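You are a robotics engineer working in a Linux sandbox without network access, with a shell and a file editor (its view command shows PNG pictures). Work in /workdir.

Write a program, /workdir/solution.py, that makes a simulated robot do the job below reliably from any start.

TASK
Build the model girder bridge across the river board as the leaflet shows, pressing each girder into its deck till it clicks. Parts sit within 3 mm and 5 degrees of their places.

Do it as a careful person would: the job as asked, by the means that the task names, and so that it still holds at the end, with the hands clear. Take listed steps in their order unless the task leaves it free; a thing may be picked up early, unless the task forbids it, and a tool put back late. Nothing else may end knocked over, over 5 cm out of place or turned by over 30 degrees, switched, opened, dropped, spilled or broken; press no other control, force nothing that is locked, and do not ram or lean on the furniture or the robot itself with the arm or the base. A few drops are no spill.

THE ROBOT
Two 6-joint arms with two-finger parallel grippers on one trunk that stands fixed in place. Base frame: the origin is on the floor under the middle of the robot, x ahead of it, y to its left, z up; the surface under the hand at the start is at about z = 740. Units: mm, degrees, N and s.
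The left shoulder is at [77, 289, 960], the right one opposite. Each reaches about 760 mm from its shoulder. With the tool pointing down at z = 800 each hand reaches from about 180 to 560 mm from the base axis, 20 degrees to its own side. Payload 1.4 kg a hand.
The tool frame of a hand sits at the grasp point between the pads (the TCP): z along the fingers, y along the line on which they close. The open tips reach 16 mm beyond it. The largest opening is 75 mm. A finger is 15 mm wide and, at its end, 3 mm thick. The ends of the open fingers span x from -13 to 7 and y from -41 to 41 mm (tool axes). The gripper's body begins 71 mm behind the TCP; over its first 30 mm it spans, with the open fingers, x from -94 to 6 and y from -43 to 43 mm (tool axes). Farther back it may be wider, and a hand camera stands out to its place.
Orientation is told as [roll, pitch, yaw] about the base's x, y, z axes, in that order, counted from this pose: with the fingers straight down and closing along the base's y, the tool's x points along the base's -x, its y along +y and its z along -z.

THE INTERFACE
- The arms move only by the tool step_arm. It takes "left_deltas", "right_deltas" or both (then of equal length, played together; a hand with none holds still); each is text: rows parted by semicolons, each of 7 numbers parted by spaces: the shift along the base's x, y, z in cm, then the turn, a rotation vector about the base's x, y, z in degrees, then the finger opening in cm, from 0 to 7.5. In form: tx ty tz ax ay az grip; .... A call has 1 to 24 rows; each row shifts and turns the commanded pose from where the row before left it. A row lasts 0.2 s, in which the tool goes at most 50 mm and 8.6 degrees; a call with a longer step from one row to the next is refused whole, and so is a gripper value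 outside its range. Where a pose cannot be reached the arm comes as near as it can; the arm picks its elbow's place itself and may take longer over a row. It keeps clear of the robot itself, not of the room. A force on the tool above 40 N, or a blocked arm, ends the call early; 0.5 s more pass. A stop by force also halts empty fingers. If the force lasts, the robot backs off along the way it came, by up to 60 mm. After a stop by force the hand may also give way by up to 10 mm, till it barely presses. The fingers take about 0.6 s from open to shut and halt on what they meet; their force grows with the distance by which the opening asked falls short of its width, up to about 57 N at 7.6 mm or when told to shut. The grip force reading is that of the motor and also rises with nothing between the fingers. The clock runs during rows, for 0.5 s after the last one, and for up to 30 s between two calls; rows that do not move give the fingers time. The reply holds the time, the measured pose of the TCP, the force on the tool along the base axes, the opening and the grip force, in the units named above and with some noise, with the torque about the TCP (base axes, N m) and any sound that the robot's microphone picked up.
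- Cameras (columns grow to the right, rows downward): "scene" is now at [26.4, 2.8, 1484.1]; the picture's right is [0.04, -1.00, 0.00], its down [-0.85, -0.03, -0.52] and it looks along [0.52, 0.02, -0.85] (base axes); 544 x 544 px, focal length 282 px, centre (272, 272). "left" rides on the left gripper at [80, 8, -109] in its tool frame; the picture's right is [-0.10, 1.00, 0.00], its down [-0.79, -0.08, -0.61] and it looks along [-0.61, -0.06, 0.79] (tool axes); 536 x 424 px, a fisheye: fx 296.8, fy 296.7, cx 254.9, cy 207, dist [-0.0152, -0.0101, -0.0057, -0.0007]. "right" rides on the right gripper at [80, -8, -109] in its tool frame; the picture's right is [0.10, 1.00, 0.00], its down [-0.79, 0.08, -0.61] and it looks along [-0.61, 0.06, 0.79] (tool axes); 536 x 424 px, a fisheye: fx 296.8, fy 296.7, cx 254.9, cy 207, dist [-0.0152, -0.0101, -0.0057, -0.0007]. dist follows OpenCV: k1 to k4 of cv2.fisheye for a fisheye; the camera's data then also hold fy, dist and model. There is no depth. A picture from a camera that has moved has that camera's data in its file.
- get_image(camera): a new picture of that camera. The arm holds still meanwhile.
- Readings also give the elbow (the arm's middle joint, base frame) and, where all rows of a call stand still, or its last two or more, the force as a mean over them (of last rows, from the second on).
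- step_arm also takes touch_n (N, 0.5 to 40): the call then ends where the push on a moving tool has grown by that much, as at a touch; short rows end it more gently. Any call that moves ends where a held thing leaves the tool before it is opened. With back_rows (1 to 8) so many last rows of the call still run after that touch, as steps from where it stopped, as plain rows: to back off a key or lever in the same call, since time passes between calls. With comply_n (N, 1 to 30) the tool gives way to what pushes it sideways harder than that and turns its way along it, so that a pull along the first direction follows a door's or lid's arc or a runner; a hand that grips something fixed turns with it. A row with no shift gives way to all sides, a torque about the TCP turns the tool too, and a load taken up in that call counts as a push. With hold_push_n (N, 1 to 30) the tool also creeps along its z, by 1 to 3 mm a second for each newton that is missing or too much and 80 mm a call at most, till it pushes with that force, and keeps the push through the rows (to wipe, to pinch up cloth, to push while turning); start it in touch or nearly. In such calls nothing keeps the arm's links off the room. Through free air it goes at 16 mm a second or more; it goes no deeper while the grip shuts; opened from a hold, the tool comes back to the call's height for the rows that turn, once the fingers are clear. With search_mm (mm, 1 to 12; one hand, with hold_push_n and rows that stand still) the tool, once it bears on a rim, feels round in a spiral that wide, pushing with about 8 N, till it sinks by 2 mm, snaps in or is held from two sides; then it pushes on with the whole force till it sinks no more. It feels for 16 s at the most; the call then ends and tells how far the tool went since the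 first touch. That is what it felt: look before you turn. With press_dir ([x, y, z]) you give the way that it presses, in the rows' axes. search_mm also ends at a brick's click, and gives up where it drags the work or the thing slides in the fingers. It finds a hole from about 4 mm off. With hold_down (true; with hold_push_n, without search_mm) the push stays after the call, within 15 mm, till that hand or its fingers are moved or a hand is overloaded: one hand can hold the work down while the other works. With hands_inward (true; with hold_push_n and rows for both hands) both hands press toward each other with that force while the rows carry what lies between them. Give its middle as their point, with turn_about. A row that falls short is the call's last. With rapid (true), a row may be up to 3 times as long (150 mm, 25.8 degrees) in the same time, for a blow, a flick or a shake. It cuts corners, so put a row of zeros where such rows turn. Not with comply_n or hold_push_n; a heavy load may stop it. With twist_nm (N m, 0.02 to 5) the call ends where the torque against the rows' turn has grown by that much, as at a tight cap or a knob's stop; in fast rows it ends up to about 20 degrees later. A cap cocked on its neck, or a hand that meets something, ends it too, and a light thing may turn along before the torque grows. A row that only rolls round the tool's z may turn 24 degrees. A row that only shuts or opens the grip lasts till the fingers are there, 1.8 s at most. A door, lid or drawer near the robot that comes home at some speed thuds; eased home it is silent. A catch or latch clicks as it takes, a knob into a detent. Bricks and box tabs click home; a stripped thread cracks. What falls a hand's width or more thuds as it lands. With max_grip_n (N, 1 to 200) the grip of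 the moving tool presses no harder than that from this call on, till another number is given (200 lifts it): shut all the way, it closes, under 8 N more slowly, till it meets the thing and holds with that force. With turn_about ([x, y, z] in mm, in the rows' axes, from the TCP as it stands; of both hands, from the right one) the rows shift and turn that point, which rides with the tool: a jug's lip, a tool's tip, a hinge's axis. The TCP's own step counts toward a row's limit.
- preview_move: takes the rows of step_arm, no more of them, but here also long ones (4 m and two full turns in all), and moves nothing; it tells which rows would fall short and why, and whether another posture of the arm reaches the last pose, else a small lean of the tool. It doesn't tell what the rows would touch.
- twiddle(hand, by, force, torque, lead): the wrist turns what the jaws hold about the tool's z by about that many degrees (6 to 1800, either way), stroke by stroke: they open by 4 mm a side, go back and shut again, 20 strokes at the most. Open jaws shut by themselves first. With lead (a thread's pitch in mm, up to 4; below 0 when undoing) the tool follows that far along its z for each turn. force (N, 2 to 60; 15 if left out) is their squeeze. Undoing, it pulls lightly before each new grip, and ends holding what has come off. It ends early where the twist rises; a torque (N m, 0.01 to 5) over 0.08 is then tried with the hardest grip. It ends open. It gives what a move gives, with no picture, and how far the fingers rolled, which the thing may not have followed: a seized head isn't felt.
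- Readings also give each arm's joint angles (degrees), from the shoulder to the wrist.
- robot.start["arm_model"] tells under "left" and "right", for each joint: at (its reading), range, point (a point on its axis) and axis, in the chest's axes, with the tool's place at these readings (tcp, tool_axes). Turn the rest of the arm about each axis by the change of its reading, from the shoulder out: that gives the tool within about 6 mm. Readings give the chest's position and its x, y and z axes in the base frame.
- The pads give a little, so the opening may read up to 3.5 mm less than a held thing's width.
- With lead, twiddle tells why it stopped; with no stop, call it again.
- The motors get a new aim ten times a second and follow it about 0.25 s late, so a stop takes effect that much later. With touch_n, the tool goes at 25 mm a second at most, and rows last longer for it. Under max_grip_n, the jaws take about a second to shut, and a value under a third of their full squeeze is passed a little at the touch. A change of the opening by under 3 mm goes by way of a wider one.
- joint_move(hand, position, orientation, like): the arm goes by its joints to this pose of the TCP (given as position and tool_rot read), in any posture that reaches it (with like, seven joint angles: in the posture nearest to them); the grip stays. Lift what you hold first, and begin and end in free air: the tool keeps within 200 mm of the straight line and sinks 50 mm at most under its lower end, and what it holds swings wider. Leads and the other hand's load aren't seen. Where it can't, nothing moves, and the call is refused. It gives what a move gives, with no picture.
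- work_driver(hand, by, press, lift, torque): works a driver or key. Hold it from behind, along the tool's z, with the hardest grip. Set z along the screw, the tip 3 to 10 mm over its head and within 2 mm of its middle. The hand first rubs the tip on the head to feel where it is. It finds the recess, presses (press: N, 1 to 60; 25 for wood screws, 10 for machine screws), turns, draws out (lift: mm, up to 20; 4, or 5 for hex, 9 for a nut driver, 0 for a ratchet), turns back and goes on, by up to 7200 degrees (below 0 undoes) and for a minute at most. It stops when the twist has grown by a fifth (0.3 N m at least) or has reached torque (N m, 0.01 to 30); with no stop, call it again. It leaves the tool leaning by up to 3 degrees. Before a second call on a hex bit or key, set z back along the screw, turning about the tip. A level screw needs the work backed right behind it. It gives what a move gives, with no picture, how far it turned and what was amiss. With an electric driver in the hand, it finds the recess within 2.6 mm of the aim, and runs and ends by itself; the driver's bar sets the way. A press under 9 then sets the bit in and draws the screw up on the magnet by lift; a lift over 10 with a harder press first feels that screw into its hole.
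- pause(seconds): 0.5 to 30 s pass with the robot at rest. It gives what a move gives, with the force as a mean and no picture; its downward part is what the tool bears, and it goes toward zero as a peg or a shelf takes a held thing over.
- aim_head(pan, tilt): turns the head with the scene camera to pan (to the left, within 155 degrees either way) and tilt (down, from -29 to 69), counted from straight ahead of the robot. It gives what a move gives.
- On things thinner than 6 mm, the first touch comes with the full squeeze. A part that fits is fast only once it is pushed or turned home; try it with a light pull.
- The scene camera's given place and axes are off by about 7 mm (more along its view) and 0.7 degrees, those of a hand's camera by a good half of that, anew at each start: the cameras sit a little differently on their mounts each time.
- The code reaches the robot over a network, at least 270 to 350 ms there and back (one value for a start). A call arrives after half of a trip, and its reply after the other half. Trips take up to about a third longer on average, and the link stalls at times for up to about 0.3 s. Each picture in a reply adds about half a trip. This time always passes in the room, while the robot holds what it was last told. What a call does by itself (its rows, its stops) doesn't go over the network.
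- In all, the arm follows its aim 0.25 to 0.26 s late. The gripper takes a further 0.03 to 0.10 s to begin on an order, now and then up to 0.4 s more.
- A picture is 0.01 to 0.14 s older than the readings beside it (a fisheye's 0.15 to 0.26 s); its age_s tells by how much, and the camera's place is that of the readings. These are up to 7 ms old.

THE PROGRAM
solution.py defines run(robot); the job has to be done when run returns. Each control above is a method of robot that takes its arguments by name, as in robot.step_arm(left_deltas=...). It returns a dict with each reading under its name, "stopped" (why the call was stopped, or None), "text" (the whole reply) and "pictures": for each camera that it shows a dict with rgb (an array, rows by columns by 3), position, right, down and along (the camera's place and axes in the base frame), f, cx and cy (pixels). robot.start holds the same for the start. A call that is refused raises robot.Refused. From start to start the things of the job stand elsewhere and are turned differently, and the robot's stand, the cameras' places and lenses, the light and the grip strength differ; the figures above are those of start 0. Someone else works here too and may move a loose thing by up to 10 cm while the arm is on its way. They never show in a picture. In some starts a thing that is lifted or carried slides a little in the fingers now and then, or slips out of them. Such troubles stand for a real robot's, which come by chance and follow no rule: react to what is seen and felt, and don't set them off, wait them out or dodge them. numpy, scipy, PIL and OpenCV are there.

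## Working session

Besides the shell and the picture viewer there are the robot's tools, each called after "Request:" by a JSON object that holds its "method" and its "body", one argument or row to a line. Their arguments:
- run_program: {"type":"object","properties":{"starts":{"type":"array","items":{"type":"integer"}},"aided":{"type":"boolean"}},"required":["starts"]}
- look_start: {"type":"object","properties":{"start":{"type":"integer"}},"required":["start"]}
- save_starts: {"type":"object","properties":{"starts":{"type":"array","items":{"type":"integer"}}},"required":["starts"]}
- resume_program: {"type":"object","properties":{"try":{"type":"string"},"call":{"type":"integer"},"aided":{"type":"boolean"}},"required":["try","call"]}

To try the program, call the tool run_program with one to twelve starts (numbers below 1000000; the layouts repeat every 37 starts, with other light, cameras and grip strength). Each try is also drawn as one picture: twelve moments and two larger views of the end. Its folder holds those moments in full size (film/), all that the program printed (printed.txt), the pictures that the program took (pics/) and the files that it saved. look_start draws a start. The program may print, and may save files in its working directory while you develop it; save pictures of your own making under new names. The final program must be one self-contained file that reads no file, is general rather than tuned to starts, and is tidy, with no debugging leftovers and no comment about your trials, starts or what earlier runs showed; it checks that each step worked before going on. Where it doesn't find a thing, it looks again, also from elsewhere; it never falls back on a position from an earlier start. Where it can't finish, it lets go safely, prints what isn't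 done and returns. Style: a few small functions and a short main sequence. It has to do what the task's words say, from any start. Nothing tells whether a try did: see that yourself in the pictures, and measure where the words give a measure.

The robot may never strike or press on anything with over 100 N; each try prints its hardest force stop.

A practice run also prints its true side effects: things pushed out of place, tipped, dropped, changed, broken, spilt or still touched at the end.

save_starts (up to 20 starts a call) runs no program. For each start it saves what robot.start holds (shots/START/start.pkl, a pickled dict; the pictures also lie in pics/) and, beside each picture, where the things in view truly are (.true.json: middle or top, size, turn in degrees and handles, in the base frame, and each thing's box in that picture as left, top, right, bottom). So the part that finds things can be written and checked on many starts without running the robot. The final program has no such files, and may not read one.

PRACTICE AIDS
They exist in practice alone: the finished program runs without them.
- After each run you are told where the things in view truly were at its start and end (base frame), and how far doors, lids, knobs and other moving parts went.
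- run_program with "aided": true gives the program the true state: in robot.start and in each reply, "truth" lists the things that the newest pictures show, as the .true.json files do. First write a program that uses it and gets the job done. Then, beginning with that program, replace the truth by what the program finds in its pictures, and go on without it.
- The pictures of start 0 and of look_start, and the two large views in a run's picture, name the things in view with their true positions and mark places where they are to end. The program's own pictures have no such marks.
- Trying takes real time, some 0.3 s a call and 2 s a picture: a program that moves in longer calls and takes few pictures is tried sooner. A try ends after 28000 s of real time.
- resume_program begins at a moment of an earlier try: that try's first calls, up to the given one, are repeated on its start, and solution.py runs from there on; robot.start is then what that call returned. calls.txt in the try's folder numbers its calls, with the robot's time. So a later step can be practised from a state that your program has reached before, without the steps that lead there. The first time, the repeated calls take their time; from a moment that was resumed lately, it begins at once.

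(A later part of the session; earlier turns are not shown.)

```bash
cd /workdir; cat src/40_filter.py src/50_arms.py
```

```text
# ---------------------------------------------------------------- the filter

class Frame:
    """A pose that rides on a parent frame and is known to within some spread."""

    def __init__(self, world, parent, local, spread):
        self.world, self.parent, self.local = world, parent, local
        self.slot = np.arange(len(spread)) + len(world.cov)
        world.cov = block_diag(world.cov, np.diag(np.square(spread)))
        world.frames.append(self)

    def pose(self):
        return self.parent.pose() @ self.local if self.parent else self.local

    def motions(self):
        """How the frame moves with each of its own unknowns."""
        return adjoint(self.pose())

    def jacobian(self):
        result = self.parent.jacobian() if self.parent else np.zeros((6, len(self.world.cov)))
        result[:, self.slot] += self.motions()
        return result

    def correct(self, change):
        self.local = self.local @ twist(change)

    def loosen(self, spread):
        self.world.cov[self.slot, self.slot] += np.square(spread)

    def attach(self, parent, spread, local=None):
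        """Puts the frame on another parent: where it is, or at the given place."""
        if local is None:
            local = inv(parent.pose()) @ self.pose() if parent else self.pose()
        self.parent, self.local = parent, local
        self.world.cov[self.slot] = self.world.cov[:, self.slot] = 0
        self.loosen(spread)


class Camera(Frame):
    tint = None


class Body(Frame):
    """A thing with a shape. It counts in pictures and in plans once it is known."""

    def __init__(self, world, name, solids, parent=None):
        super().__init__(world, parent, np.eye(4), np.zeros(6))
        self.name, self.solids, self.known = name, solids, parent is not None
        self.points, self.steps = edge_points(solids, 2.5)


def rough_fit(slopes, strength, reach, prior):
    """A random search, from coarse to fine, for the change that brings most outline points onto edges."""
    some = RANDOM.permutation(len(slopes))[:300]
    _, gains, ways = np.linalg.svd(slopes[some], full_matrices=False)
    ways, gains = ways[:9], gains[:9] / np.sqrt(len(some))
    slopes, prior = slopes[some] @ ways.T, ways @ prior
    mean, cov = np.zeros(len(ways)), np.diag(np.minimum(1, reach / 3 / (gains + 1e-9)) ** 2)
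    for blur in np.geomspace(max(reach / 5, 1.2), 1.2, 6):
        tries = np.vstack([mean, RANDOM.multivariate_normal(mean, cov, 1200, method='cholesky')])
        reward = np.log(.15 + 5 * blur * gaussian_filter1d(strength[some], 2 * blur, axis=1, mode='constant'))
        at = np.clip(2 * (tries @ slopes.T + reach) + .5, 0, strength.shape[1] - 1).astype(int)
        score = .3 * reward[np.arange(len(some)), at].sum(1) - .5 * ((tries - prior) ** 2).sum(1)
        best = tries[np.argsort(-score)[:40]]
        mean, cov = best[:10].mean(0), 1.2 * np.cov(best.T) + .05 * cov
    return mean @ ways


def fine_fit(slopes, offsets, strength, reach, prior, change, fuzz):
    """Draws each outline point to the edges near it. Gives the change, its covariance and each point's support."""
    for window in np.geomspace(min(reach / 2, 3), max(reach / 8, .6), 6):
        pull = strength * np.exp(-.5 * ((offsets - (slopes @ change)[:, None]) / window) ** 2)
        total = pull.sum(1) + 1e-12
        support = total / (total + .15)
        weighted = slopes.T * support / (4 * window ** 2 + fuzz ** 2)
        cov = inv(np.eye(len(prior)) + weighted @ slopes)
        change = cov @ (prior + weighted @ ((pull * offsets).sum(1) / total))
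    return change, cov, support


class World:
    """All frames, and the joint covariance of their errors."""

    def __init__(self):
        self.frames, self.cov = [], np.zeros((0, 0))

    def bodies(self):
        return [frame for frame in self.frames if isinstance(frame, Body) and frame.known]

    def state(self):
        return self.cov.copy(), [(frame.parent, frame.local) for frame in self.frames]

    def restore(self, state):
        self.cov = state[0].copy()
        for frame, (parent, local) in zip(self.frames, state[1]):
            frame.parent, frame.local = parent, local

    def linearise(self, view, bodies):
        """The outline points of the bodies, and how they move across their edges with each unknown."""
        view.place, own, rows = view.camera.pose(), view.camera.jacobian(), []
        scene = list(dict.fromkeys(self.bodies() + bodies))
        for body in bodies:
            points, normals, paint = view.outline(body, scene)
            pixels = view.project(points)
            slope = np.stack([((view.project(points + step) - pixels) * normals).sum(1) * 10 for step in .1 * np.eye(3)], 1)
            slopes = np.hstack([slope, np.radians(np.cross(points, slope))]) @ (body.jacobian() - own)
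            rows.append((points, normals, paint, slopes, .25 * norm(slope, axis=1)))
        return [np.concatenate(column) for column in zip(*rows)]

    def match(self, view, bodies, least=.4):
        """Refines the filter by the bodies' edges in a view, if a large enough share of them fits.

        Gives the number of fitting points beyond that share.
        """
        before = self.state()
        values, vectors = np.linalg.eigh(self.cov)
        root = (vectors * np.sqrt(np.abs(values)))[:, values > 1e-7]
        prior, reach = np.zeros(root.shape[1]), None
        for _ in range(5):
            points, normals, paint, slopes, fuzz = self.linearise(view, bodies)
            if len(points) < 15:
                self.support = np.zeros(15)
                break
            slopes = slopes @ root
            reach = reach or int(np.clip(2.5 * np.percentile(norm(slopes, axis=1), 80), 4, 60))
            offsets, strength = view.edges(points, normals, paint, reach)
            change = rough_fit(slopes, strength, reach, prior) if reach > 5 else np.zeros(len(prior))
            change, cov, self.support = fine_fit(slopes, offsets, strength, reach, prior, change, fuzz)
            for frame in self.frames:
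                frame.correct(root[frame.slot] @ change)
            prior, self.cov = prior - change, root @ cov @ root.T
            if reach == 2:
                break
            reach = max(2, (reach + 2) // 3)
        merit = (self.support - least).sum()
        if merit <= 0:
            self.restore(before)
        view.place = view.camera.pose()
        return merit
# ---------------------------------------------------------------- the arms

AXES = 'zyyyzx'
LINKS = (0, 0, 0), (20, 0, 0), (0, 0, 264), (245, 0, 60), (74, 0, 0), (0, 0, 0)
FLANGE = pose((166.3, 0, -44), spin('y', 90))
LIMITS = np.array([(-140, -80, -58, -83, -83, -113), (140, 110, 83, 83, 83, 113)])
STIFFNESS = np.array([5, 7, 7, .26, .27, .2]) * 1000
WOBBLE = np.array([.15, .2, .2, .35, .35, .35])


@lru_cache(64)
def chain(*joints):
    """The frames of the joints and of the tool, counted from the arm's foot."""
    frames = [np.eye(4)]
    for axis, link, angle in zip(AXES, LINKS, joints):
        frames.append(frames[-1] @ pose(link, spin(axis, angle)))
    return frames[1:] + [frames[-1] @ FLANGE]


def solve(tools):
    """The joint angles for tool poses counted from the arm's foot. Out of reach, the elbow is straight."""
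    row_x, row_y, row_z, _ = np.moveaxis(tools @ inv(FLANGE), (-2, -1), (0, 1))
    pan = np.arctan2(row_y[3], row_x[3])
    ahead, aside = np.cos(pan) * row_x + np.sin(pan) * row_y, np.cos(pan) * row_y - np.sin(pan) * row_x
    pitch = np.arctan2(-row_z[0], ahead[0])
    out, up = ahead[3] - 20 - 74 * np.cos(pitch), row_z[3] + 74 * np.sin(pitch)
    upper, fore = 264, np.hypot(245, 60)
    bend = np.arccos(np.clip((out ** 2 + up ** 2 - upper ** 2 - fore ** 2) / (2 * upper * fore), -1, 1))
    shoulder = np.arctan2(out, up) - np.arctan2(fore * np.sin(bend), upper + fore * np.cos(bend))
    elbow = bend - np.arctan2(245, 60)
    wrist = pitch - shoulder - elbow, np.arcsin(np.clip(aside[0], -1, 1)), np.arctan2(-aside[2], aside[1])
    return np.degrees(np.stack([pan, shoulder, elbow, *wrist], -1))


def feasible(joints):
    """Joint angles within what the arm can do. An elbow that is too straight is bent so that the hand only falls short."""
    excess = np.maximum(LIMITS[0, 2] - 3 - joints[..., 2:3], 0)
    return np.clip(joints + excess * (0, -.49, 1, -.51, 0, 0), LIMITS[0] - 3, LIMITS[1] + 3)


def stride(start, end, pace):
    """How many rows it takes from one pose to the other, at so many mm a row."""
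    return (norm(gap(start, end).reshape(2, 3), axis=1) / (pace, 7.6)).max()


def clearance(points, bodies):
    """How far each set of points keeps from the table and from the bodies, up to 30 mm."""
    result = np.minimum(points[..., 2] - TABLE, 30)
    for body in bodies:
        result = np.minimum(result, distance(carry(inv(body.pose()), points), body.solids))
    return result.min(-1)


def load_points(tools, points):
    return points @ tools[:, :3, :3].mT + tools[:, None, :3, 3]


def hand_points(tools, opening):
    """Points all over the hand, for each of the tool poses."""
    return load_points(tools, HAND_SKIN + HAND_JAWS * np.reshape(opening, (-1, 1, 1)))


def hand_room(tools, opening, bodies):
    """The clearance of the hand in each pose. Girders could pass between its points, so theirs are tried as well."""
    girders = np.vstack([np.zeros(3)] + [carry(body.pose(), body.points[::11]) for body in bodies if body.name == 'girder'])
    inside = distance((girders - tools[:, None, :3, 3]) @ tools[:, :3, :3], hand_shape(0)[12:]).min(1)
    return np.minimum(inside, clearance(hand_points(tools, opening), bodies))


class Arm(Frame):
    """The true pose of a hand: the joint readings plus the errors of the arm's mount and of its joints."""

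    def __init__(self, world, robot, name, side):
        self.robot, self.name, self.side = robot, name, side
        self.foot = pose((60, 300 * side, 960))
        mount = Frame(world, None, self.foot, (4, 4, 4, 1.2, 1.2, 1.2))
        super().__init__(world, mount, np.zeros(18), np.r_[[2] * 6, WOBBLE, [.6] * 6])
        self.hand = Body(world, 'hand', hand_shape(75), self)
        self.links = [Body(world, 'link', solids, self) for solids in link_shapes()]
        self.joints = self.held = self.other = None
        self.read(robot.start)
        self.rest, self.opening = self.joints, 75
        self.bracket = inv(self.foot @ chain(*self.joints)[-1]) @ camera_pose(robot.start['pictures'][name])
        self.camera = Camera(world, self, self.bracket, (3, 3, 4, .4, .4, .4))

    @staticmethod
    def blend(joints):
        """How the unknowns add up to each joint's error: a fixed part, a wandering one and one that goes with the roll."""
        roll = np.radians(joints[5])
        return np.hstack([np.eye(6), np.eye(6), np.kron([np.sin(roll), np.cos(roll)], np.eye(6)[:, 3:])])

    def frames(self):
        return self.parent.pose() @ chain(*self.joints + self.blend(self.joints) @ self.local)

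    def pose(self):
        return self.frames()[-1]

    def screws(self):
        return np.array([adjoint(frame)[:, 3 + 'xyz'.index(axis)] for frame, axis in zip(self.frames(), AXES)]).T

    def motions(self):
        return self.screws() @ self.blend(self.joints)

    def correct(self, change):
        self.local = self.local + change

    def note(self, reading):
        """Takes in a read tool pose. The farther the joints have gone, the less of their wandering is known."""
        joints = solve(inv(self.foot) @ reading)
        if self.joints is not None:
            travel = np.abs(joints - self.joints)
            kept, slot, cov = np.exp(-(travel + travel.mean()) / 20), self.slot[6:12], self.world.cov
            self.local = self.local * np.r_[np.ones(6), kept, np.ones(6)]
            cov[slot] *= kept[:, None]
            cov[:, slot] *= kept
            cov[slot, slot] += (1 - kept ** 2) * WOBBLE ** 2
        self.joints = joints

    def read(self, reply):
        self.note(pose(reply[self.name + '_position'], spin('xyz', reply[self.name + '_tool_rot']) @ DOWN))
        self.width, self.force = reply[self.name + '_grip_width'], np.array(reply[self.name + '_ft_force'])
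        self.hand.solids, frames = hand_shape(round(self.width)), chain(*self.joints)
        for link, frame in zip(self.links, frames[2:]):
            link.local = inv(frames[-1]) @ frame

    def joints_for(self, tools):
        """The joint readings at which the tool truly has these poses."""
        joints = solve(inv(self.parent.pose()) @ tools)
        roll = np.radians(joints[..., 5:])
        fixed, wandering, sine, cosine = np.split(self.local, (6, 12, 15))
        return joints - fixed - wandering - np.sin(roll) * np.r_[0, 0, 0, sine] - np.cos(roll) * np.r_[0, 0, 0, cosine]

    def margin(self, tools):
        joints = self.joints_for(tools)
        return np.minimum(joints - LIMITS[0], LIMITS[1] - joints).min(-1)

    def rows(self, tools):
        rows = [np.r_[gap(a, b), self.opening] / (10, 10, 10, 1, 1, 1, 10) for a, b in zip(tools, tools[1:])]
        return {self.name + '_deltas': ';'.join(' '.join(f'{value:.4f}' for value in row) for row in rows)}

    def play(self, way, **options):
        """Sends the command along a list of joint angles."""
        tools, way = [chain(*self.rest)[-1]], feasible(np.array(way))
        for start, end in zip([self.rest, *way], [*way, way[-1]]):
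            count = int(stride(tools[-1], chain(*end)[-1], 45)) + 1
            tools += [chain(*joints)[-1] for joints in np.linspace(start, end, count + 1)[1:]]
        self.rest = way[-1]
        for first in range(0, len(tools) - 1, 24):
            reply = self.robot.step_arm(**self.rows(tools[first:first + 25]), **options)
            self.world.read(reply)
            if reply['stopped'] or 'out of reach' in reply['text']:
                self.rest = self.joints
                raise Trouble(f'the {self.name} arm was {reply["stopped"] or "sent out of reach"}')

    def way(self, goal, count, arch=(0, 0, 0)):
        """Joint angles that ease from the present command to the goal, in an arch that keeps off the robot's body."""
        phase = np.pi * np.arange(count + 1)[:, None] / count
        joints = self.rest + (goal - self.rest) * (1 - np.cos(phase)) / 2
        tools = pose(np.sin(phase) * arch) @ np.array([chain(*each)[-1] for each in joints])
        tools[:, 0, 3] = np.maximum(tools[:, 0, 3], min(*tools[[0, -1], 0, 3], 340))
        return feasible(solve(tools[1:]))

    def go(self, goal, arch=(0, 0, 0), pace=40):
        goal = feasible(goal)
        tools = [chain(*joints)[-1] for joints in self.way(goal, 20, arch)]
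        self.play(self.way(goal, int(21 * max(stride(a, b, pace) for a, b in zip(tools, tools[1:]))) + 1, arch))

    def reach(self, tool):
        """A short move that allows for the lag that the arm now has behind its command."""
        self.go(self.joints_for(tool) + self.rest - self.joints, pace=20)

    def relax(self):
        """Takes the command back to where the arm is, so that it presses no more."""
        self.go(self.joints, pace=20)

    def feel(self):
        """Makes sure that the hand is free. The straighter the arm, the more of the read force is mere friction."""
        if norm(self.force) * np.cos(np.radians(self.joints[2] - 14)) > 16:
            raise Trouble(f'the {self.name} hand bears on something')

    def move(self, tool, within=2):
        """A short move through free air, repeated against sag and friction till the fingertips are there."""
        for _ in range(4):
            self.reach(tool)
            self.feel()
            miss = gap(self.pose(), tool)
            if norm(miss[:3]) + .7 * norm(miss[3:]) < within:
                break
        self.rest = self.joints

    def slide(self, tool):
        """A straight move through free air."""
        start, change = self.pose(), gap(self.pose(), tool)
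        count = int(norm(change[:3]) / 12) + 1
        tools = [pose(start[:3, 3] + change[:3] * share, twist(change * share)[:3, :3] @ start[:3, :3])
                 for share in np.arange(1, count + 1) / count]
        self.play(self.joints_for(np.array(tools)) + self.rest - self.joints)
        self.feel()
        self.rest = self.joints

    def obstacles(self):
        return self.world.obstacles() + [body for body in self.world.bodies() if body.parent is self.other]

    def lack(self, way):
        """By how much the hand and its load come nearer to things along a way than they should."""
        others, share, errors = self.obstacles(), np.linspace(0, 1, len(way)), self.blend(way[-1]) @ self.local
        load = carry(self.held.local, self.held.points[::3]) if self.held else np.zeros((1, 3))
        tools = self.parent.pose() @ np.array([chain(*joints + errors)[-1] for joints in way])
        rooms = np.minimum(hand_room(tools, max(self.width, self.opening), others), clearance(load_points(tools, load), others))
        wanted = np.minimum(22, np.minimum(rooms[0] + 80 * share, rooms[-1] + 80 - 80 * share))
        return (wanted - rooms).max()

    def passes(self, way):
        """Asks the robot whether it could follow a way."""
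        tools = [chain(*joints)[-1] for joints in [self.rest, *way]]
        return 'fall short' not in self.robot.preview_move(**self.rows(tools))['text']

    def arches(self, goal, lowest):
        """The arches toward a goal, the best first: the small ones that clear everything, then those that nearly do."""
        arches = grid((0, -50, -120, 60), (0, 90 * self.side), (0, 30, 60, 100, 150, 210))
        narrow = []
        for arch in arches[np.argsort(norm(arches, axis=1))] + (0, 0, lowest):
            narrow.append((self.lack(self.way(goal, 32, arch)), *arch))
            if narrow[-1][0] < 4:
                yield narrow.pop()[1:]
        yield from (arch for lack, *arch in sorted(narrow) if lack < 25)

    def swing(self, *tools):
        """A long move to the first of the poses to which there is a clear way."""
        for tool in tools:
            goal = feasible(self.joints_for(tool))
            for arch in itertools.islice(self.arches(goal, min(norm(gap(self.pose(), tool)[:3]) / 6, 40)), 6):
                if self.passes(self.way(goal, 24, arch)):
                    self.go(goal, arch)
                    self.rest = self.joints
                    return
        raise Trouble(f'the {self.name} arm finds no way')

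    def grip(self, opening, force=200):
        self.opening = min(opening, 75)
        self.play([self.rest] * 4, max_grip_n=force)

    def grips(self, part, grasp):
        width = part.kind.widths[grasp]
        return max(width - 5, 1) < self.width < width + 3

    def holds(self):
        return bool(self.held) and self.grips(self.held, self.held.grasp)

    def strain(self, point, force):
        """How far the joints give way under a force that the hand exerts at a point."""
        screws = self.screws()
        return (np.degrees(screws[:3].T) + np.cross(screws[3:].T, point)) @ force / STIFFNESS
```

```bash
cd /workdir; cat src/60_site.py src/65_seeing.py src/70_plan.py
```

```text
# ---------------------------------------------------------------- the parts and how they can be held

PAD = np.array([-2, 0, 8])
ACROSS, ALONG, UPRIGHT = spin('z', 90), np.eye(3), spin('x', 90)
STANDING = [np.eye(4)]
MASONRY = 'abutment', 'footing', 'pier'


def tipped(axis, rise, angles=(90,)):
    return [pose((0, 0, rise), spin(axis, angle * sign)) for angle in angles for sign in SIGNS]


def peg_pinches(x, y, z, cost=6):
    return [((x, y, z + 12.5), spin('z', yaw), 6, cost) for yaw in range(0, 180, 30)]


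def pinches(closing, width, cost, xs, ys, zs):
    """Places for the pads: the point between them, the turn that takes y to their line, the width and a cost."""
    return [(point, closing, width, cost + norm(point[:2]) / 30) for point in grid(xs, ys, zs)]


def clashes(grasps, skin):
    """For each two grasps: a cost that grows as the gap between the pieces of the hands narrows, as they come and go."""
    ways = unit(np.delete(grid(*[range(-2, 3)] * 3), 62, 0)).astype(np.float32)
    pieces = HAND_SKIN[:, 2] >= -44, (HAND_SKIN[:, 2] <= -44) & (HAND_SKIN[:, 0] < 7), (HAND_SKIN[:, 2] < -90) & (HAND_SKIN[:, 0] > -15)
    sweep = np.maximum(-50 * grasps[:, :3, 2] @ ways.T, 0)
    reaches = [((skin[:, piece] @ ways.T).max(1) + sweep).astype(np.float32) for piece in pieces]
    room = -np.max([(one[:, None] + other[:, ::-1]).min(-1) for one in reaches for other in reaches], 0)
    return np.where(room > 8, np.maximum(22 - room, 0) / 2, np.inf)


class Kind:
    """A sort of part: its shape, how it can lie, how deep it goes onto its seat and all the ways to hold it."""

    def __init__(self, name, solids, rests, depth, firm, loose=(), turns=(0, 180)):
        self.name, self.solids, self.rests, self.depth, self.turns = name, solids, rests, depth, turns
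        self.squeeze = 200 if name == 'girder' else 22
        self.level = TABLE + {'deck': 10, 'bracing': 10, 'river board': 0, 'rack': 0}.get(name, 3)
        angles = grid(range(0, 360, 10), (0, 180))
        every = [*firm, *loose]
        tools = np.vstack([pose(point, closing @ spin('yz', angles)) @ pose(-PAD) for point, closing, *_ in every])
        widths, costs = np.repeat([pinch[2:] for pinch in every], len(angles), axis=0).T
        openings = np.minimum(widths + (9 if name in ('deck', 'bracing') else 14), 75)
        skin, points = hand_points(tools, openings), edge_points(solids, 5)[0]
        room = distance(skin, solids).min(1)
        for opening in set(openings):
            some = (room > .7) & (openings == opening)
            room[some] = np.minimum(room[some], distance(load_points(inv(tools[some]), points), hand_shape(opening)).min(1, initial=30))
        free, costs = room > .7, costs + 4 * np.maximum(3 - room, 0)
        self.grasps, self.widths, self.openings, self.costs = tools[free], widths[free], openings[free], costs[free]
        self.firm, self.doubts = np.flatnonzero(free) < len(firm) * len(angles), np.zeros((2, free.sum()))
        self.clash = clashes(self.grasps, skin[free])


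def kit():
    """The kinds of things, by name."""
    kinds = [
        Kind('river board', river_shape(), STANDING, 0, peg_pinches(-22, 0, 20),
             pinches(spin('y', -15) @ ACROSS, 0, 0, [-88], [0], [18])),
        Kind('rack', rack_shape(), STANDING, 0, pinches(ACROSS, 16.5, 0, (-75, -25), [0], [20])),
        Kind('abutment', abutment_shape(), STANDING + tipped('x', 20), 10,
             pinches(ALONG, 40, 0, (-22, 0, 22), [0], [42]),
             pinches(UPRIGHT, 56, 1, (-24, 24), [-10], [28]) + pinches(UPRIGHT, 66, 1, (-24, 24), [13], [33])
             + peg_pinches(0, -8, 56.5) + peg_pinches(0, -8, 57.4, 12), turns=[0]),
        Kind('footing', footing_shape(), STANDING, 10, pinches(ALONG, 42, 0, (-20, 0, 20), [0], [15]),
             peg_pinches(-22, 0, 20) + peg_pinches(22, 0, 20)),
        Kind('pier', pier_shape(), STANDING + tipped('x', 17), 9, pinches(ALONG, 34, 0, (-18, 0, 18), [0], [25]),
             pinches(UPRIGHT, 36, 1, (-22, 22), [0], [18]) + peg_pinches(0, -8.7, 36) + peg_pinches(0, 8.7, 36)),
        Kind('deck', deck_shape(), STANDING, 9, pinches(ACROSS, 58, 0, [0], (-55, -15, 15, 55), [12.5])),
        Kind('girder', girder_shape(), STANDING + tipped('y', 2.5, (20, 45, 68, 90)), 8,
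             pinches(ACROSS, 5, 0, [0], (-47, -24, 0, 24, 47), [67]) + pinches(UPRIGHT, 11, 8, [0], (-26, 26), [67.5]),
             pinches(ACROSS, 4.4, 2, [0], (-62, 62), [47]) + pinches(UPRIGHT, 65, 1, (-9.5, 9.5), (-20, 20), [40.5])),
        Kind('bracing', bracing_shape(), STANDING, 8, pinches(ACROSS, 58, 0, [0], (-25, 0, 25), [11])
             + pinches(ALONG, 5.8, 6, [0], [0], [11]) + pinches(ACROSS, 9, 8, (-23.6, 23.6), (-24, 24), [11]))]
    return {kind.name: kind for kind in kinds}


class Part(Body):
    def __init__(self, world, kind):
        super().__init__(world, kind.name, kind.solids)
        self.kind, self.seated, self.clicked = kind, False, False
        self.grasp = self.tried = self.home = None

    def doubt_grasp(self):
        """Makes the grasp last tried, and those from about the same direction, less likely to be chosen."""
        if self.tried:
            side, grasp = self.tried
            self.kind.doubts[side] += 3 * (self.kind.grasps[:, :3, 2] @ self.kind.grasps[grasp, :3, 2] > .95)

    def group(self):
        """The part with all that rides on it."""
        return [self] + [body for body in self.world.bodies() if body.parent is self]


class Site(World):
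    """The robot and the kit on the table."""

    def __init__(self, robot):
        super().__init__()
        self.robot = robot
        self.arms = [Arm(self, robot, 'right', -1), Arm(self, robot, 'left', 1)]
        self.arms[1].other, self.arms[0].other = self.arms
        self.head = Camera(self, Frame(self, None, np.eye(4), np.zeros(6)), np.eye(4), (5, 5, 8, .5, .5, .5))
        counts = {'abutment': 2, 'deck': 2, 'girder': 4, 'bracing': 2}
        self.parts = {name: [Part(self, kind) for _ in range(counts.get(name, 1))] for name, kind in kit().items()}
        (self.river,), (self.rack,) = self.parts['river board'], self.parts['rack']
        self.stand = Body(self, 'stand', [block(0, 0, 324, 860, 790, 893, 'black')]
                          + [block(60, 300 * side, 130, 130, 890, 990, 'black') for side in SIGNS])
        self.leaflet = Body(self, 'leaflet', [block(220, 0, 200, 460, 0, 300, 'other')])
        self.leaflet.local, self.part = flat(700, 0, TABLE), self.river

    def read(self, reply):
        self.part.clicked |= self.part.name == 'girder' and ('snap' in reply['text'] or 'click' in reply['text'])
        for arm in self.arms:
            arm.read(reply)

    def arm_at(self, y):
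        return self.arms[int(y > 0)]

    def obstacles(self, *but):
        resting = [body for body in self.bodies() if not isinstance(body.parent, Arm) and body not in but]
        return resting + [self.stand, self.leaflet]
# ---------------------------------------------------------------- looking and finding

SIGHT = np.array([-.36, 0, .93])


def look(arm):
    picture = arm.robot.get_image(camera=arm.name)['pictures'][arm.name]
    arm.camera.loosen((.03, .03, .03, .01, .01, .01))
    return View(picture, arm.camera, arm.hand.solids[:12])


def effort(arm, tools, back=50):
    """The cost of hand poses that can also be left upward and backward. It grows toward the joints' limits."""
    margin = np.min([arm.margin(each) for each in (tools, raised(tools, 30), backed(tools, back))], 0)
    return np.where(margin > 0, 8 * np.exp(-np.abs(margin) / 7), np.inf)


def parked(arm):
    return norm(arm.pose()[:3, 3] - (270, 440 * arm.side, 975)) < 30


def park(arm):
    if not parked(arm):
        arm.swing(flat(270, 440 * arm.side, 975, 35 * arm.side) @ pose(turn=DOWN))


def make_way(arm):
    if not arm.other.held:
        park(arm.other)


def obscurity(arm, tools, part):
    """From 0 to 2 for each hand pose: how edge-on its camera sees a part, plus how much of it the other arm hides."""
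    points = carry(part.pose(), part.points[::len(part.points) // 24])
    sights = (tools @ arm.bracket)[:, None, :3, 3] - points
    lines = points[:, None] + sights[:, :, None] * np.linspace(.1, .8, 12)[:, None]
    hidden = clearance(lines, [arm.other.hand, *arm.other.links]) < 0
    return 1 - np.abs(unit(sights) @ part.pose()[:3, 0]).mean(1) + hidden.mean(1)


def gaze(arm, point, way, lean=0, turn=0, held=None):
    """Turns a hand's camera on a point from some way off, with about the wished lean and turn."""
    make_way(arm)
    heading = np.degrees(np.arctan2(*(point - arm.foot[:3, 3])[1::-1]))
    leans, turns, ways = grid(range(-30, 60, 10), range(-90, 91, 15), way * np.array([1, 1.2, 1.5])).T
    tools = pose(point, spin('yz', np.c_[-leans, heading + turns]) @ DOWN) @ pose(-arm.bracket[:3, 3] - np.outer(ways, SIGHT))
    cost = effort(arm, tools) + np.abs(leans - lean) / 10 + np.abs(turns - turn) / 20 + 10 * ways / way
    cost += 30 - hand_room(tools, 75, arm.obstacles()) + np.maximum(860 - tools[:, 2, 3], 0)
    if held:
        cost += 15 * obscurity(arm, tools, held)
    if cost.min() == np.inf:
        raise Trouble('a place is out of sight')
    arm.opening = 75
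    arm.swing(*tools[np.argsort(cost)[:min((cost < np.inf).sum(), 12):3]])
    return arm


def guesses(site, view, part, middle, radius, rests):
    """The likeliest places of a part near a point, by the colours that its faces would cover."""
    shapes = [(inv(part.pose()) @ body.pose(), body.solids) for body in part.group()]
    faces = [(carry(local, points), normals @ local[:3, :3].T, paint)
             for local, solids in shapes for points, normals, paint in [face_points(solids, 400 // len(shapes))]]
    points, normals, paint = map(np.concatenate, zip(*faces))
    odds = view.odds([body for body in site.bodies() if body not in part.group() + [site.river]])

    def places(tries):
        return pose(np.c_[tries[:, :2], np.zeros(len(tries))], spin('z', tries[:, 2:3])) @ rests[tries[:, 3].astype(int)]

    def best(tries, count, blur):
        evidence = np.log(.1 + cv2.GaussianBlur(odds, (0, 0), blur))
        seen = (inv(view.place) @ places(tries)).astype(np.float32)
        spots = points.astype(np.float32) @ seen[:, :3, :3].mT + seen[:, None, :3, 3]
        facing = -(normals.astype(np.float32) @ seen[:, :3, :3].mT * spots).sum(-1) / norm(spots, axis=-1) ** 3
        score = (np.maximum(facing, 0) * evidence[(*view.index(view.pixels(spots)), paint)]).sum(1)
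        tries, kept = tries[np.argsort(-score)], []
        while len(tries) and len(kept) < count:
            kept.append(tries[0])
            tries = tries[(np.abs(tries - tries[0]) > (15, 15, 25, .5)).any(1)]
        return np.array(kept)

    offsets = np.linspace(-radius, radius, int(radius / 8) + 2)
    tries = grid(middle[0] + offsets, middle[1] + offsets, range(-80, 360 // len(part.kind.turns) - 80, 20), range(len(rests)))
    for count, spread in (40, 6), (20, 3), (12, 1.5):
        tries = best(tries, count, spread / 2)
        tries = np.vstack([tries] + [tries + RANDOM.normal(size=tries.shape) * (spread, spread, spread, 0) for _ in range(40)])
    return places(best(tries, 6, .7))


def has_room(site, part):
    """Whether a part, where it is thought to be, is clear of the things that are known."""
    others = site.obstacles(*part.group())
    twins = [norm(middle_of(other) - middle_of(part)) < 12 for other in others if other.name == part.name]
    return not any(twins) and clearance(carry(part.pose(), part.points), others) > -8


def choose(site, view, part, options, least):
    """Fits a part to a view from each of the options (place, spread, trust) and keeps the best fit, if there is one."""
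    before, best, state = site.state(), 0, site.state()
    for place, spread, trust in options:
        if place is None:
            part.loosen(spread)
        else:
            part.attach(None, spread, place)
        merit = site.match(view, part.group(), least)
        merit -= (1 - trust) * (merit + 20)
        if merit > best and (place is None or has_room(site, part)):
            best, state = merit, site.state()
        site.restore(before)
    site.restore(state)
    return bool(best > 0)


def stays(part):
    """The options that a part is where it was, or has slid on its support or between the pads."""
    normal = np.abs(part.local[1 if isinstance(part.parent, Arm) else 2, :3])
    spread = np.r_[1.1 - normal, .1 + normal]
    return [(None, .1 * spread, 1), (None, 2 * spread, .9)] + [(None, 7 * spread, .8)] * (not part.seated)


def see(site, view, part):
    """Brings the place of a part up to date. Tells whether it is about where it was thought to be."""
    return choose(site, view, part, stays(part), .3 if part.parent or part in (site.river, site.rack) else .35)


def find(site, view, part, middle, radius):
    """Looks for a part all over a region of a view. Tells whether it was found."""
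    board = part in (site.river, site.rack)
    by_water = not board and norm(site.river.pose()[:2, 3] - middle[:2]) < 240
    heights = (part.kind.level, TABLE + 20) if by_water or part.name == 'girder' else (part.kind.level,)
    rests = np.array([raised(rest, height) for rest in part.kind.rests for height in heights])
    spread = (4, 4, .5, .1, .1, 2) if board else [4] * 6
    options = [(place, spread, .8) for place in guesses(site, view, part, middle, radius, rests)]
    return choose(site, view, part, options + stays(part) * part.known, .42)


def middle_of(part):
    return carry(part.pose(), part.points.mean(0))


def gaze_at(site, part):
    middle = middle_of(part)
    view = look(gaze(site.arm_at(middle[1]), middle, 150 + np.ptp(part.points[:, 1]) / 2, 15))
    see(site, view, site.river)
    return view


def search(site, parts):
    """Looks for the unknown ones among the parts, ever farther from where they should be, and each find again from near."""
    missing = [part for part in parts if not part.known]
    spots = grid(range(260, 660, 95), range(-540, 620, 105))
    spots = missing and spots[np.argsort(norm(spots - middle_of(missing[0])[:2], axis=1))[:24]].tolist()
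    for spot in spots:
        view = look(gaze(site.arm_at(spot[1]), np.r_[spot, TABLE + 10], 320))
        see(site, view, site.river)
        for part in missing:
            part.known = find(site, view, part, np.array(spot), 170)
        for part in [part for part in missing if part.known]:
            view, part.known = gaze_at(site, part), False
            part.known = find(site, view, part, middle_of(part), 90)
        missing = [part for part in missing if not part.known]
        if not missing:
            return
# ---------------------------------------------------------------- planning

def hold_costs(site, part, places, back=50):
    """The cost of holding a part, for each arm, each of the places and each grasp."""
    tools = places[:, None] @ part.kind.grasps
    costs = np.array([effort(arm, tools, back) for arm in site.arms])
    costs += np.maximum(TABLE + 105 - (tools @ site.arms[0].bracket)[..., 2, 3], 0) / 8
    able = costs.min(0) < np.inf
    openings = np.broadcast_to(part.kind.openings, able.shape)[able]
    for way in 0, 40:
        room = hand_room(backed(tools[able], way), openings, site.obstacles(part))
        costs[:, able] += np.where(room > -3, 5 * np.exp(-np.abs(room) / 4) - 10 * np.minimum(room, 0), np.inf)
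    return costs


def meeting_costs(site, part, places):
    """The same for a handover, where each wrist should keep to its own side."""
    wrists = backed(places[:, None] @ part.kind.grasps, 170)[..., 1, 3]
    return hold_costs(site, part, places) + [np.maximum(90 - arm.side * wrists, 0) / 8 for arm in site.arms]


class Route:
    """The best ways to bring a part to its seat: straight, by a rest on the water, or from hand to hand.

    For each arm and grasp, `options` has the cost of the remaining way by each stop, and `onward` the least of them.
    """

    def __init__(self, site, part, base, seat):
        kind, river = part.kind, site.river.pose()
        seats = np.array([seat @ flat(0, 0, 0, turn) for turn in kind.turns])
        rests = np.array([flat(-20, y, 20, yaw) for y, yaw in grid((-90, 90), range(0, 360, 30))])[:24 * (kind.name in MASONRY)]
        turns = grid((0, -90, 90), range(0, 360, 30))
        meetings = pose((max(river[0, 3] - 150, 340), 0, 890), spin('yz', turns)) @ pose(-part.points.mean(0))
        self.stops = [(what, place) for what, places in (('seat', seats), ('rest', rests), ('meeting', meetings)) for place in places]
        seat = hold_costs(site, part, base.pose() @ seats, 25) + np.where(kind.firm, kind.doubts[:, None], np.inf)
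        rest = hold_costs(site, part, river @ rests)
        meeting = meeting_costs(site, part, meetings) + np.abs(turns[:, :1]) / 30
        self.onward = seat.min(1) + kind.costs
        for _ in range(2):
            retake = (rest + self.onward[:, None]).min((0, 2))[:, None]
            takeover = [[(kind.clash[:, cost < np.inf] + cost[cost < np.inf]).min(1, initial=np.inf) for cost in costs]
                        for costs in (meeting + self.onward[:, None])[::-1]]
            self.options = np.hstack([seat, rest + retake + 10, meeting + takeover + 12])
            self.onward = self.options.min(1) + kind.costs + kind.doubts
```

```bash
cd /workdir; cat src/80_skills.py src/85_boards.py src/87_mishaps.py src/90_job.py
```

```text
# ---------------------------------------------------------------- taking and placing

def check(site, eyes, *parts, wary=False, lenient=False):
    """Brings the places of the parts up to date by the given hands' cameras.

    If wary, it also looks round for loose parts. If lenient, they may be out of sight.
    """
    if any(arm.held and not arm.holds() for arm in site.arms):
        raise Trouble(f'the {site.part.name} slipped out of the fingers')
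    views = [look(arm) for arm in eyes]
    for part in parts:
        before = part.pose()
        seen = [wary and not part.parent and find(site, view, part, middle_of(part), 110) or see(site, view, part)
                for view in views]
        moved = norm(gap(before, part.pose())[:3]) > 20 and not isinstance(part.parent, Arm)
        if moved or not (any(seen) or lenient or part.seated or part.parent is site.rack):
            raise Trouble(f'the {part.name} is not where it was')


def watch(part):
    """Brings the free hand to where its camera sees the held part from the side."""
    return gaze(part.parent.other, middle_of(part), 250, 30, held=part)


def cheapest(site, part, costs):
    """The arm and the grasp with the least cost."""
    if costs.min() == np.inf:
        raise Trouble(f'the {part.name} cannot be reached')
    side, grasp = part.tried = np.unravel_index(costs.argmin(), costs.shape)
    return site.arms[side], grasp


def guide(site, arm, part, grasp):
    """Guides the open hand onto a part by eye."""
    def tool(way):
        return backed(part.pose() @ part.kind.grasps[grasp], way)

    make_way(arm)
    arm.opening = part.kind.openings[grasp]
    arm.swing(tool(50))
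    aims = [site.rack, part] if part.parent is site.rack else [part]
    check(site, [arm], *aims, wary=True)
    for way in 22, 0:
        arm.move(tool(way))
        check(site, [arm], *aims, lenient=not way or bool(part.parent))
    arm.move(tool(0))


def pinch(site, arm, part, grasp):
    guide(site, arm, part, grasp)
    arm.grip(0, part.kind.squeeze)
    if not arm.grips(part, grasp):
        raise Trouble(f'the fingers missed the {part.name}')


def let_go(arm):
    """Opens the hand and draws it back."""
    arm.relax()
    arm.held = None
    arm.grip(arm.width + 16)
    tools = [backed(arm.pose(), way) for way in (55, 45, 35, 27)]
    arm.slide(next((tool for tool in tools if arm.margin(tool) > 0), tools[-1]))


def pick(site, part, costs):
    """Takes a part from where it lies, or from the other hand."""
    arm, grasp = cheapest(site, part, costs)
    pinch(site, arm, part, grasp)
    part.attach(arm, 1.5)
    arm.held, part.grasp = part, grasp
    if arm.other.held:
        let_go(arm.other)
    else:
        arm.slide(raised(arm.pose(), 28))
    if part.name != 'girder':
        check(site, [arm], part)


class Landing:
    """The setting down of a held part onto a place on a base."""

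    def __init__(self, site, part, base, place, depth):
        self.site, self.part, self.base, self.place, self.depth = site, part, base, place, depth
        self.arm, self.eyes, self.aim = part.parent, [part.parent], np.zeros(2)

    def tool(self, height, aside=(0, 0), tilt=(0, 0)):
        return self.base.pose() @ self.place @ pose((*self.aim + aside, height), spin('xy', tilt)) @ inv(self.part.local)

    def pushing(self, tool, force):
        """The command under which the part, at this tool pose, presses down with a force."""
        return self.arm.joints_for(tool) + self.arm.strain((tool @ self.part.local)[:3, 3], (0, 0, -force))

    def miss(self, eyes):
        """Looks how far the part is off its place."""
        check(self.site, eyes, *dict.fromkeys([self.site.river, self.base, self.part]))
        return gap(np.eye(4), inv(self.base.pose() @ self.place) @ self.part.pose())

    def approach(self):
        make_way(self.arm)
        self.arm.swing(self.tool(self.depth + 22))
        if self.part.name not in MASONRY:
            self.eyes.insert(0, watch(self.part))
        check(self.site, self.eyes[:1], self.site.river, self.part, wary=True)

    def hover(self, height, *slant):
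        self.arm.slide(self.tool(height + 8, *slant))
        self.miss(self.eyes)
        for above in 4.5, 2, 0:
            self.arm.move(self.tool(height + above, *slant), 99)

    def lower(self):
        self.hover(self.depth + 1.5)
        self.arm.go(self.arm.joints_for(self.tool(-4)), pace=3)

    def feed(self, side):
        """Lowers a girder lightly: straight, or tilted to a side and drawn along till its tabs catch in their slots."""
        ahead = abs(side) * np.sign(self.part.local[2, 1])
        drag, tilt = 2 * np.array([side, ahead]), np.array([-2.5 * ahead, 5 * side])
        low = self.depth + 2.4 * abs(side)
        self.hover(low + 1.5, -drag, tilt)
        tools = (self.tool(low, -drag, tilt), self.tool(low - 1, 1.5 * drag, tilt),
                 self.tool(self.depth - 2, 1.5 * drag, tilt * (0, 1)), self.tool(self.depth - 3))
        keys = [self.arm.rest] + [self.pushing(tool, 1.7) for tool in tools]
        self.arm.play(np.vstack([np.linspace(a, b, 4 + 2 * abs(side))[1:] for a, b in zip(keys, keys[1:])]))

    def press(self):
        """Presses a girder down, harder and harder, till it clicks or is seen to be all the way down."""
        self.aim = np.zeros(2)
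        for force in 3, 7, 14:
            if not self.part.clicked:
                self.arm.go(self.pushing(self.tool(0), force), pace=5)
        self.part.clicked = self.part.clicked or self.miss(self.eyes[:1])[2] < 1.8

    def settle(self, attempt):
        """One try at getting the part all the way down. A miss shifts the aim of the next."""
        girder = self.part.name == 'girder'
        side = (0, 1, 0, -1)[attempt % 4] * girder
        self.feed(side) if girder else self.lower()
        miss = np.zeros(6) if self.part.clicked else self.miss(self.eyes[:1])
        if girder and miss[2] < self.depth - .5:
            self.press()
        elif not side:
            self.aim = np.clip(.6 * (self.aim - miss[:2]), -1.5, 1.5)
        self.arm.relax()
        return self.part.clicked if girder else miss[2] < 2.5

    def release(self):
        """Lets go, and makes sure that the part has stayed behind."""
        arm, part, hold = self.arm, self.part, self.part.local
        part.attach(self.site.river, 1)
        let_go(arm)
        try:
            self.miss(self.eyes[:1])
        except Trouble:
            arm.grip(0, part.kind.squeeze)
            if arm.grips(part, part.grasp):
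                arm.held = part
                part.attach(arm, 3, hold)
            raise


def set_down(site, part, base, place, depth):
    landing = Landing(site, part, base, place, depth)
    landing.approach()
    if not any(landing.settle(attempt) for attempt in range(10)):
        raise Trouble(f'the {part.name} does not go onto its place')
    landing.release()


def hand_over(site, part, route, place):
    giver = part.parent
    make_way(giver)
    giver.swing(place @ inv(part.local))
    check(site, [watch(part)], part)
    costs = meeting_costs(site, part, part.pose()[None])[:, 0] + route.onward + part.kind.clash[part.grasp]
    costs[site.arms.index(giver)] = np.inf
    pick(site, part, costs)


def filled(site, name, base, seat):
    """Whether a part sits right on a seat. If so, it counts as built in from now on."""
    for part in site.parts[name]:
        for turn in part.kind.turns:
            place = base.pose() @ seat @ flat(0, 0, 0, turn)
            near = (norm(gap(place, part.pose()).reshape(2, 3), axis=1) < (2.7 + 3 * part.clicked, 4)).all()
            if near and part.known and not isinstance(part.parent, Arm) and (part.clicked or name != 'girder'):
                part.attach(site.river, .3, inv(site.river.pose()) @ place)
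                part.seated = True
                return True
    return False


def install(site, name, base, seat):
    """Brings the handiest part of a kind to a seat on a base."""
    def pick_costs(part):
        return hold_costs(site, part, part.pose()[None])[:, 0] + route.onward

    if not any(arm.held for arm in site.arms):
        search(site, site.parts[name])
    if filled(site, name, base, seat):
        return
    parts = [part for part in site.parts[name] if part.known and not (part.seated or part.clicked)]
    if not parts:
        raise Trouble(f'no {name} was found')
    route = Route(site, parts[0], base, seat)
    site.part = part = min(parts, key=lambda part: -1 if isinstance(part.parent, Arm) else pick_costs(part).min())
    if part.parent is site.rack and pick_costs(part).min() > route.onward.min() + 35:
        shift(site, site.rack, max(site.rack.pose()[0, 3] - 28, 400))
        site.part = part
    for _ in range(5):
        if not isinstance(part.parent, Arm):
            pick(site, part, pick_costs(part))
        stop, place = route.stops[route.options[site.arms.index(part.parent), :, part.grasp].argmin()]
        if stop == 'meeting':
            hand_over(site, part, route, place)
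        elif stop == 'rest':
            set_down(site, part, site.river, place, 0)
            part.attach(None, 1)
        else:
            set_down(site, part, base, place, part.kind.depth)
            break
    if not filled(site, name, base, seat):
        raise Trouble(f'the {name} does not sit right')
# ---------------------------------------------------------------- moving the boards

def drag(site, arm, board, goal):
    """Slides a board along x step by step, with a force that grows while it sticks."""
    start, way, force = arm.pose(), np.sign(goal - board.pose()[0, 3]), 1.5
    for _ in range(24):
        before, step = arm.pose(), min(way * (goal - board.pose()[0, 3]), 9 - 3 * way)
        if step < 2.5:
            return
        tool = pose((before[0, 3] - start[0, 3] + way * step, 0, 0)) @ start
        arm.go(arm.joints_for(tool) + arm.strain(before[:3, 3], force * np.array([way, 0, .25 * (way > 0)])), pace=20)
        moved = gap(before, arm.pose())[:3] * (1, 1, 0)
        force = min(force + 1.5 * (way * moved[0] < step / 2), 13)
        board.local = pose(moved) @ board.local
        check(site, [arm], board)


def shift(site, board, *goals):
    """Slides a board to each of the goals in turn. It is held by a peg or a rail, or else pushed at its side."""
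    kind, site.part, way = board.kind, board, goals[0] - board.pose()[0, 3]
    costs = hold_costs(site, board, board.pose()[None])[:, 0] + kind.costs + kind.doubts
    costs += [effort(arm, pose((way, 0, 0)) @ board.pose() @ kind.grasps) for arm in site.arms]
    if board is site.river:
        costs += np.where(kind.firm == (way < 0), 5 * np.abs(kind.grasps[:, 0, 1]) + 3 * kind.grasps[:, 2, 2], np.inf)
    arm, grasp = cheapest(site, board, costs)
    (pinch if kind.firm[grasp] else guide)(site, arm, board, grasp)
    for goal in goals:
        drag(site, arm, board, goal)
    let_go(arm)
    if abs(board.pose()[0, 3] - goals[-1]) > 14:
        raise Trouble(f'the {board.name} does not slide')


def river_limit(site):
    """The farthest x of the river board at which each arm still reaches the far girder of its own span."""
    girder, home = site.parts['girder'][0], site.river.home
    for x in range(556, 520, -3):
        seats = pose((x - home[0, 3], 0, 0)) @ home @ [flat(23.5, 92 * side, 78) for side in SIGNS]
        costs = (hold_costs(site, girder, seats, 25) + girder.kind.costs)[..., girder.kind.firm].min(-1)
        if costs.diagonal().max() < 6 or x < home[0, 3] - 82:
            break
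    return x


def draw_near(site, board, wish, limit):
    """Draws a far board toward the wished x, and a little back again to leave room beside it.

    It goes no farther from its place than it may stay, unless it would then lie beyond the limit.
    """
    goal = min(max(board.home[0, 3] - 43, wish), limit)
    if board.known and board.pose()[0, 3] > min(goal + 12, limit + 3):
        shift(site, board, goal - 13, goal)


def put_back(site, board):
    if board.known and board.pose()[0, 3] < board.home[0, 3] - 48:
        shift(site, board, board.home[0, 3] - 32)
# ---------------------------------------------------------------- mishaps

def relocate(site, part):
    part.attach(None, 2)
    part.known = find(site, gaze_at(site, part), part, middle_of(part), 120) or part is site.river
    return part.known


def give_up_rack(site):
    """Without the rack, its girders have to be looked for one by one."""
    for girder in site.rack.group()[1:]:
        girder.attach(None, 2)
        girder.known = False


def recover(site):
    """Brings the hands clear after a mishap, and looks for the part in work unless a hand still holds it."""
    part = site.part
    part.doubt_grasp()
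    for arm in site.arms:
        if arm.opening < 75 and (part.clicked or not arm.holds()):
            let_go(arm)
    for arm in site.arms:
        if arm.held:
            arm.relax()
            return arm.slide(raised(arm.pose(), 25))
    if site.rack in (part, part.parent) and not relocate(site, site.rack):
        give_up_rack(site)
    elif not (part.seated or part.parent is site.rack and see(site, gaze_at(site, part), part)):
        relocate(site, part)


def persist(site, action, *jobs):
    """Does an action for each job. After a mishap it recovers and tries again, with empty hands on another job first."""
    waiting, mishaps, shaken = list(jobs), 0, False
    while waiting:
        try:
            if shaken:
                recover(site)
                if not any(arm.held for arm in site.arms):
                    waiting.append(waiting.pop(0))
            shaken = False
            action(site, *waiting[0])
            waiting.pop(0)
        except Trouble as trouble:
            mishaps, shaken = mishaps + 1, True
            if mishaps > 12:
                raise
            print(f'Trying again: {trouble}.')


def lay_aside(site, arm):
    """Lowers the held part over a free spot nearby."""
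    points = carry(arm.held.pose(), arm.held.points[::3])
    shifts = grid(range(-200, 1, 40), range(-160, 161, 40), [TABLE + 14 - points[:, 2].min()])
    tools = pose(shifts) @ arm.pose()
    room = np.minimum(hand_room(tools, arm.width, site.obstacles()), clearance(points + shifts[:, None], site.obstacles()))
    tool = tools[(effort(arm, tools) - room + norm(shifts, axis=1) / 100).argmin()]
    arm.swing(raised(tool, 30))
    arm.slide(raised(tool, -8))


def withdraw(site):
    """Empties both hands and takes them away from the work."""
    for arm in site.arms:
        with suppress(Trouble):
            if arm.holds() and not arm.held.clicked:
                lay_aside(site, arm)
        with suppress(Trouble):
            if arm.held or arm.opening == 0:
                let_go(arm)
            park(arm)
# ---------------------------------------------------------------- the job

def get_bearings(site):
    """Measures where each camera sits on its hand, finds the river board, and learns each arm's errors from it."""
    river = site.river
    for arm in site.arms:
        site.match(View(site.robot.start['pictures'][arm.name], arm.camera), [arm.hand], .2)
    for arm in site.arms:
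        park(arm)
    for pan, tilt in (0, 55), (15, 50), (-15, 60):
        site.robot.aim_head(pan=pan, tilt=tilt)
        picture = site.robot.get_image(camera='scene')['pictures']['scene']
        site.head.parent.local = camera_pose(picture)
        river.known = find(site, View(picture, site.head), river, (550, 0), 200)
        if river.known:
            break
    else:
        raise Trouble('the river board was not found')
    site.leaflet.local = pose(river.pose()[:3, 3])
    for arm in site.arms:
        for y, way, lean, turn in (40, 330, 10, 0), (150, 220, 10, -50), (150, 220, 10, 50), (90, 200, 40, 0):
            see(site, look(gaze(arm, carry(river.pose(), (0, y * arm.side, 20)), way, lean, turn)), river)
    river.home = river.pose()


def survey(site, names, x, y):
    """Finds the loose parts of some kinds, starting where the kit keeps them beside the river board."""
    parts = [part for name in names for part in site.parts[name] if not part.known]
    for part in parts:
        part.local = site.river.home @ pose((x, y, 0))
    search(site, parts)


def find_rack(site):
    for x, girder in zip((-75, -25, 25, 75), site.parts['girder']):
        girder.attach(site.rack, (.5, 2, .3, .2, 1.5, .3), flat(x, 0, 7))
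        girder.known = True
    survey(site, ['rack'], -100, -370)
    site.rack.home = site.rack.pose()
    if not site.rack.known:
        give_up_rack(site)


def inspect(site):
    """Looks over the whole bridge with both hands."""
    unseen = [part for parts in site.parts.values() for part in parts if part.seated]
    for arm in site.arms:
        for y, lean in (50, 45), (140, 20):
            view = look(gaze(arm, carry(site.river.pose(), (0, y * arm.side, 90)), 260, lean))
            see(site, view, site.river)
            unseen = [part for part in unseen if not see(site, view, part)]
    if unseen:
        raise Trouble(f'the {unseen[0].name} is not seen in its place')


def build(site):
    """The steps of the leaflet: abutments and footing, pier, decks, far girders, near girders, bracings."""
    def girders(x):
        return [('girder', deck, flat(x * np.sign(deck.local[0, 0]), 0, 2)) for deck in decks]

    river, rack = site.river, site.rack
    persist(site, draw_near, (river, 535, river_limit(site)))
    persist(site, find_rack, ())
    persist(site, survey, (['deck', 'bracing'], -200, 0), (MASONRY, -130, 370))
    persist(site, install, ('abutment', river, flat(0, -182.6, 20, 180)), ('abutment', river, flat(0, 182.6, 20)),
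            ('footing', river, flat(0, 0, 20)))
    persist(site, install, ('pier', river, flat(0, 0, 40)))
    persist(site, install, *[('deck', river, flat(0, 92 * sign, 76)) for sign in SIGNS])
    decks = sorted(site.parts['deck'], key=lambda deck: -deck.pose()[:2, 3] @ (1, .05))
    persist(site, install, *girders(23.5))
    persist(site, draw_near, (rack, 475, 483))
    persist(site, install, *girders(-23.5))
    persist(site, install, *[('bracing', deck, flat(0, 0, 75)) for deck in decks])
    persist(site, put_back, [rack], [river])


def run(robot):
    site = Site(robot)
    try:
        get_bearings(site)
        build(site)
        inspect(site)
        print('The bridge is built.')
    except (Trouble, robot.Refused) as trouble:
        missing = [part.name for parts in list(site.parts.values())[2:] for part in parts if not part.seated]
        print(f'Stopped, as {trouble}. Not yet built in: {", ".join(missing) or "nothing"}.')
    finally:
        withdraw(site)
```

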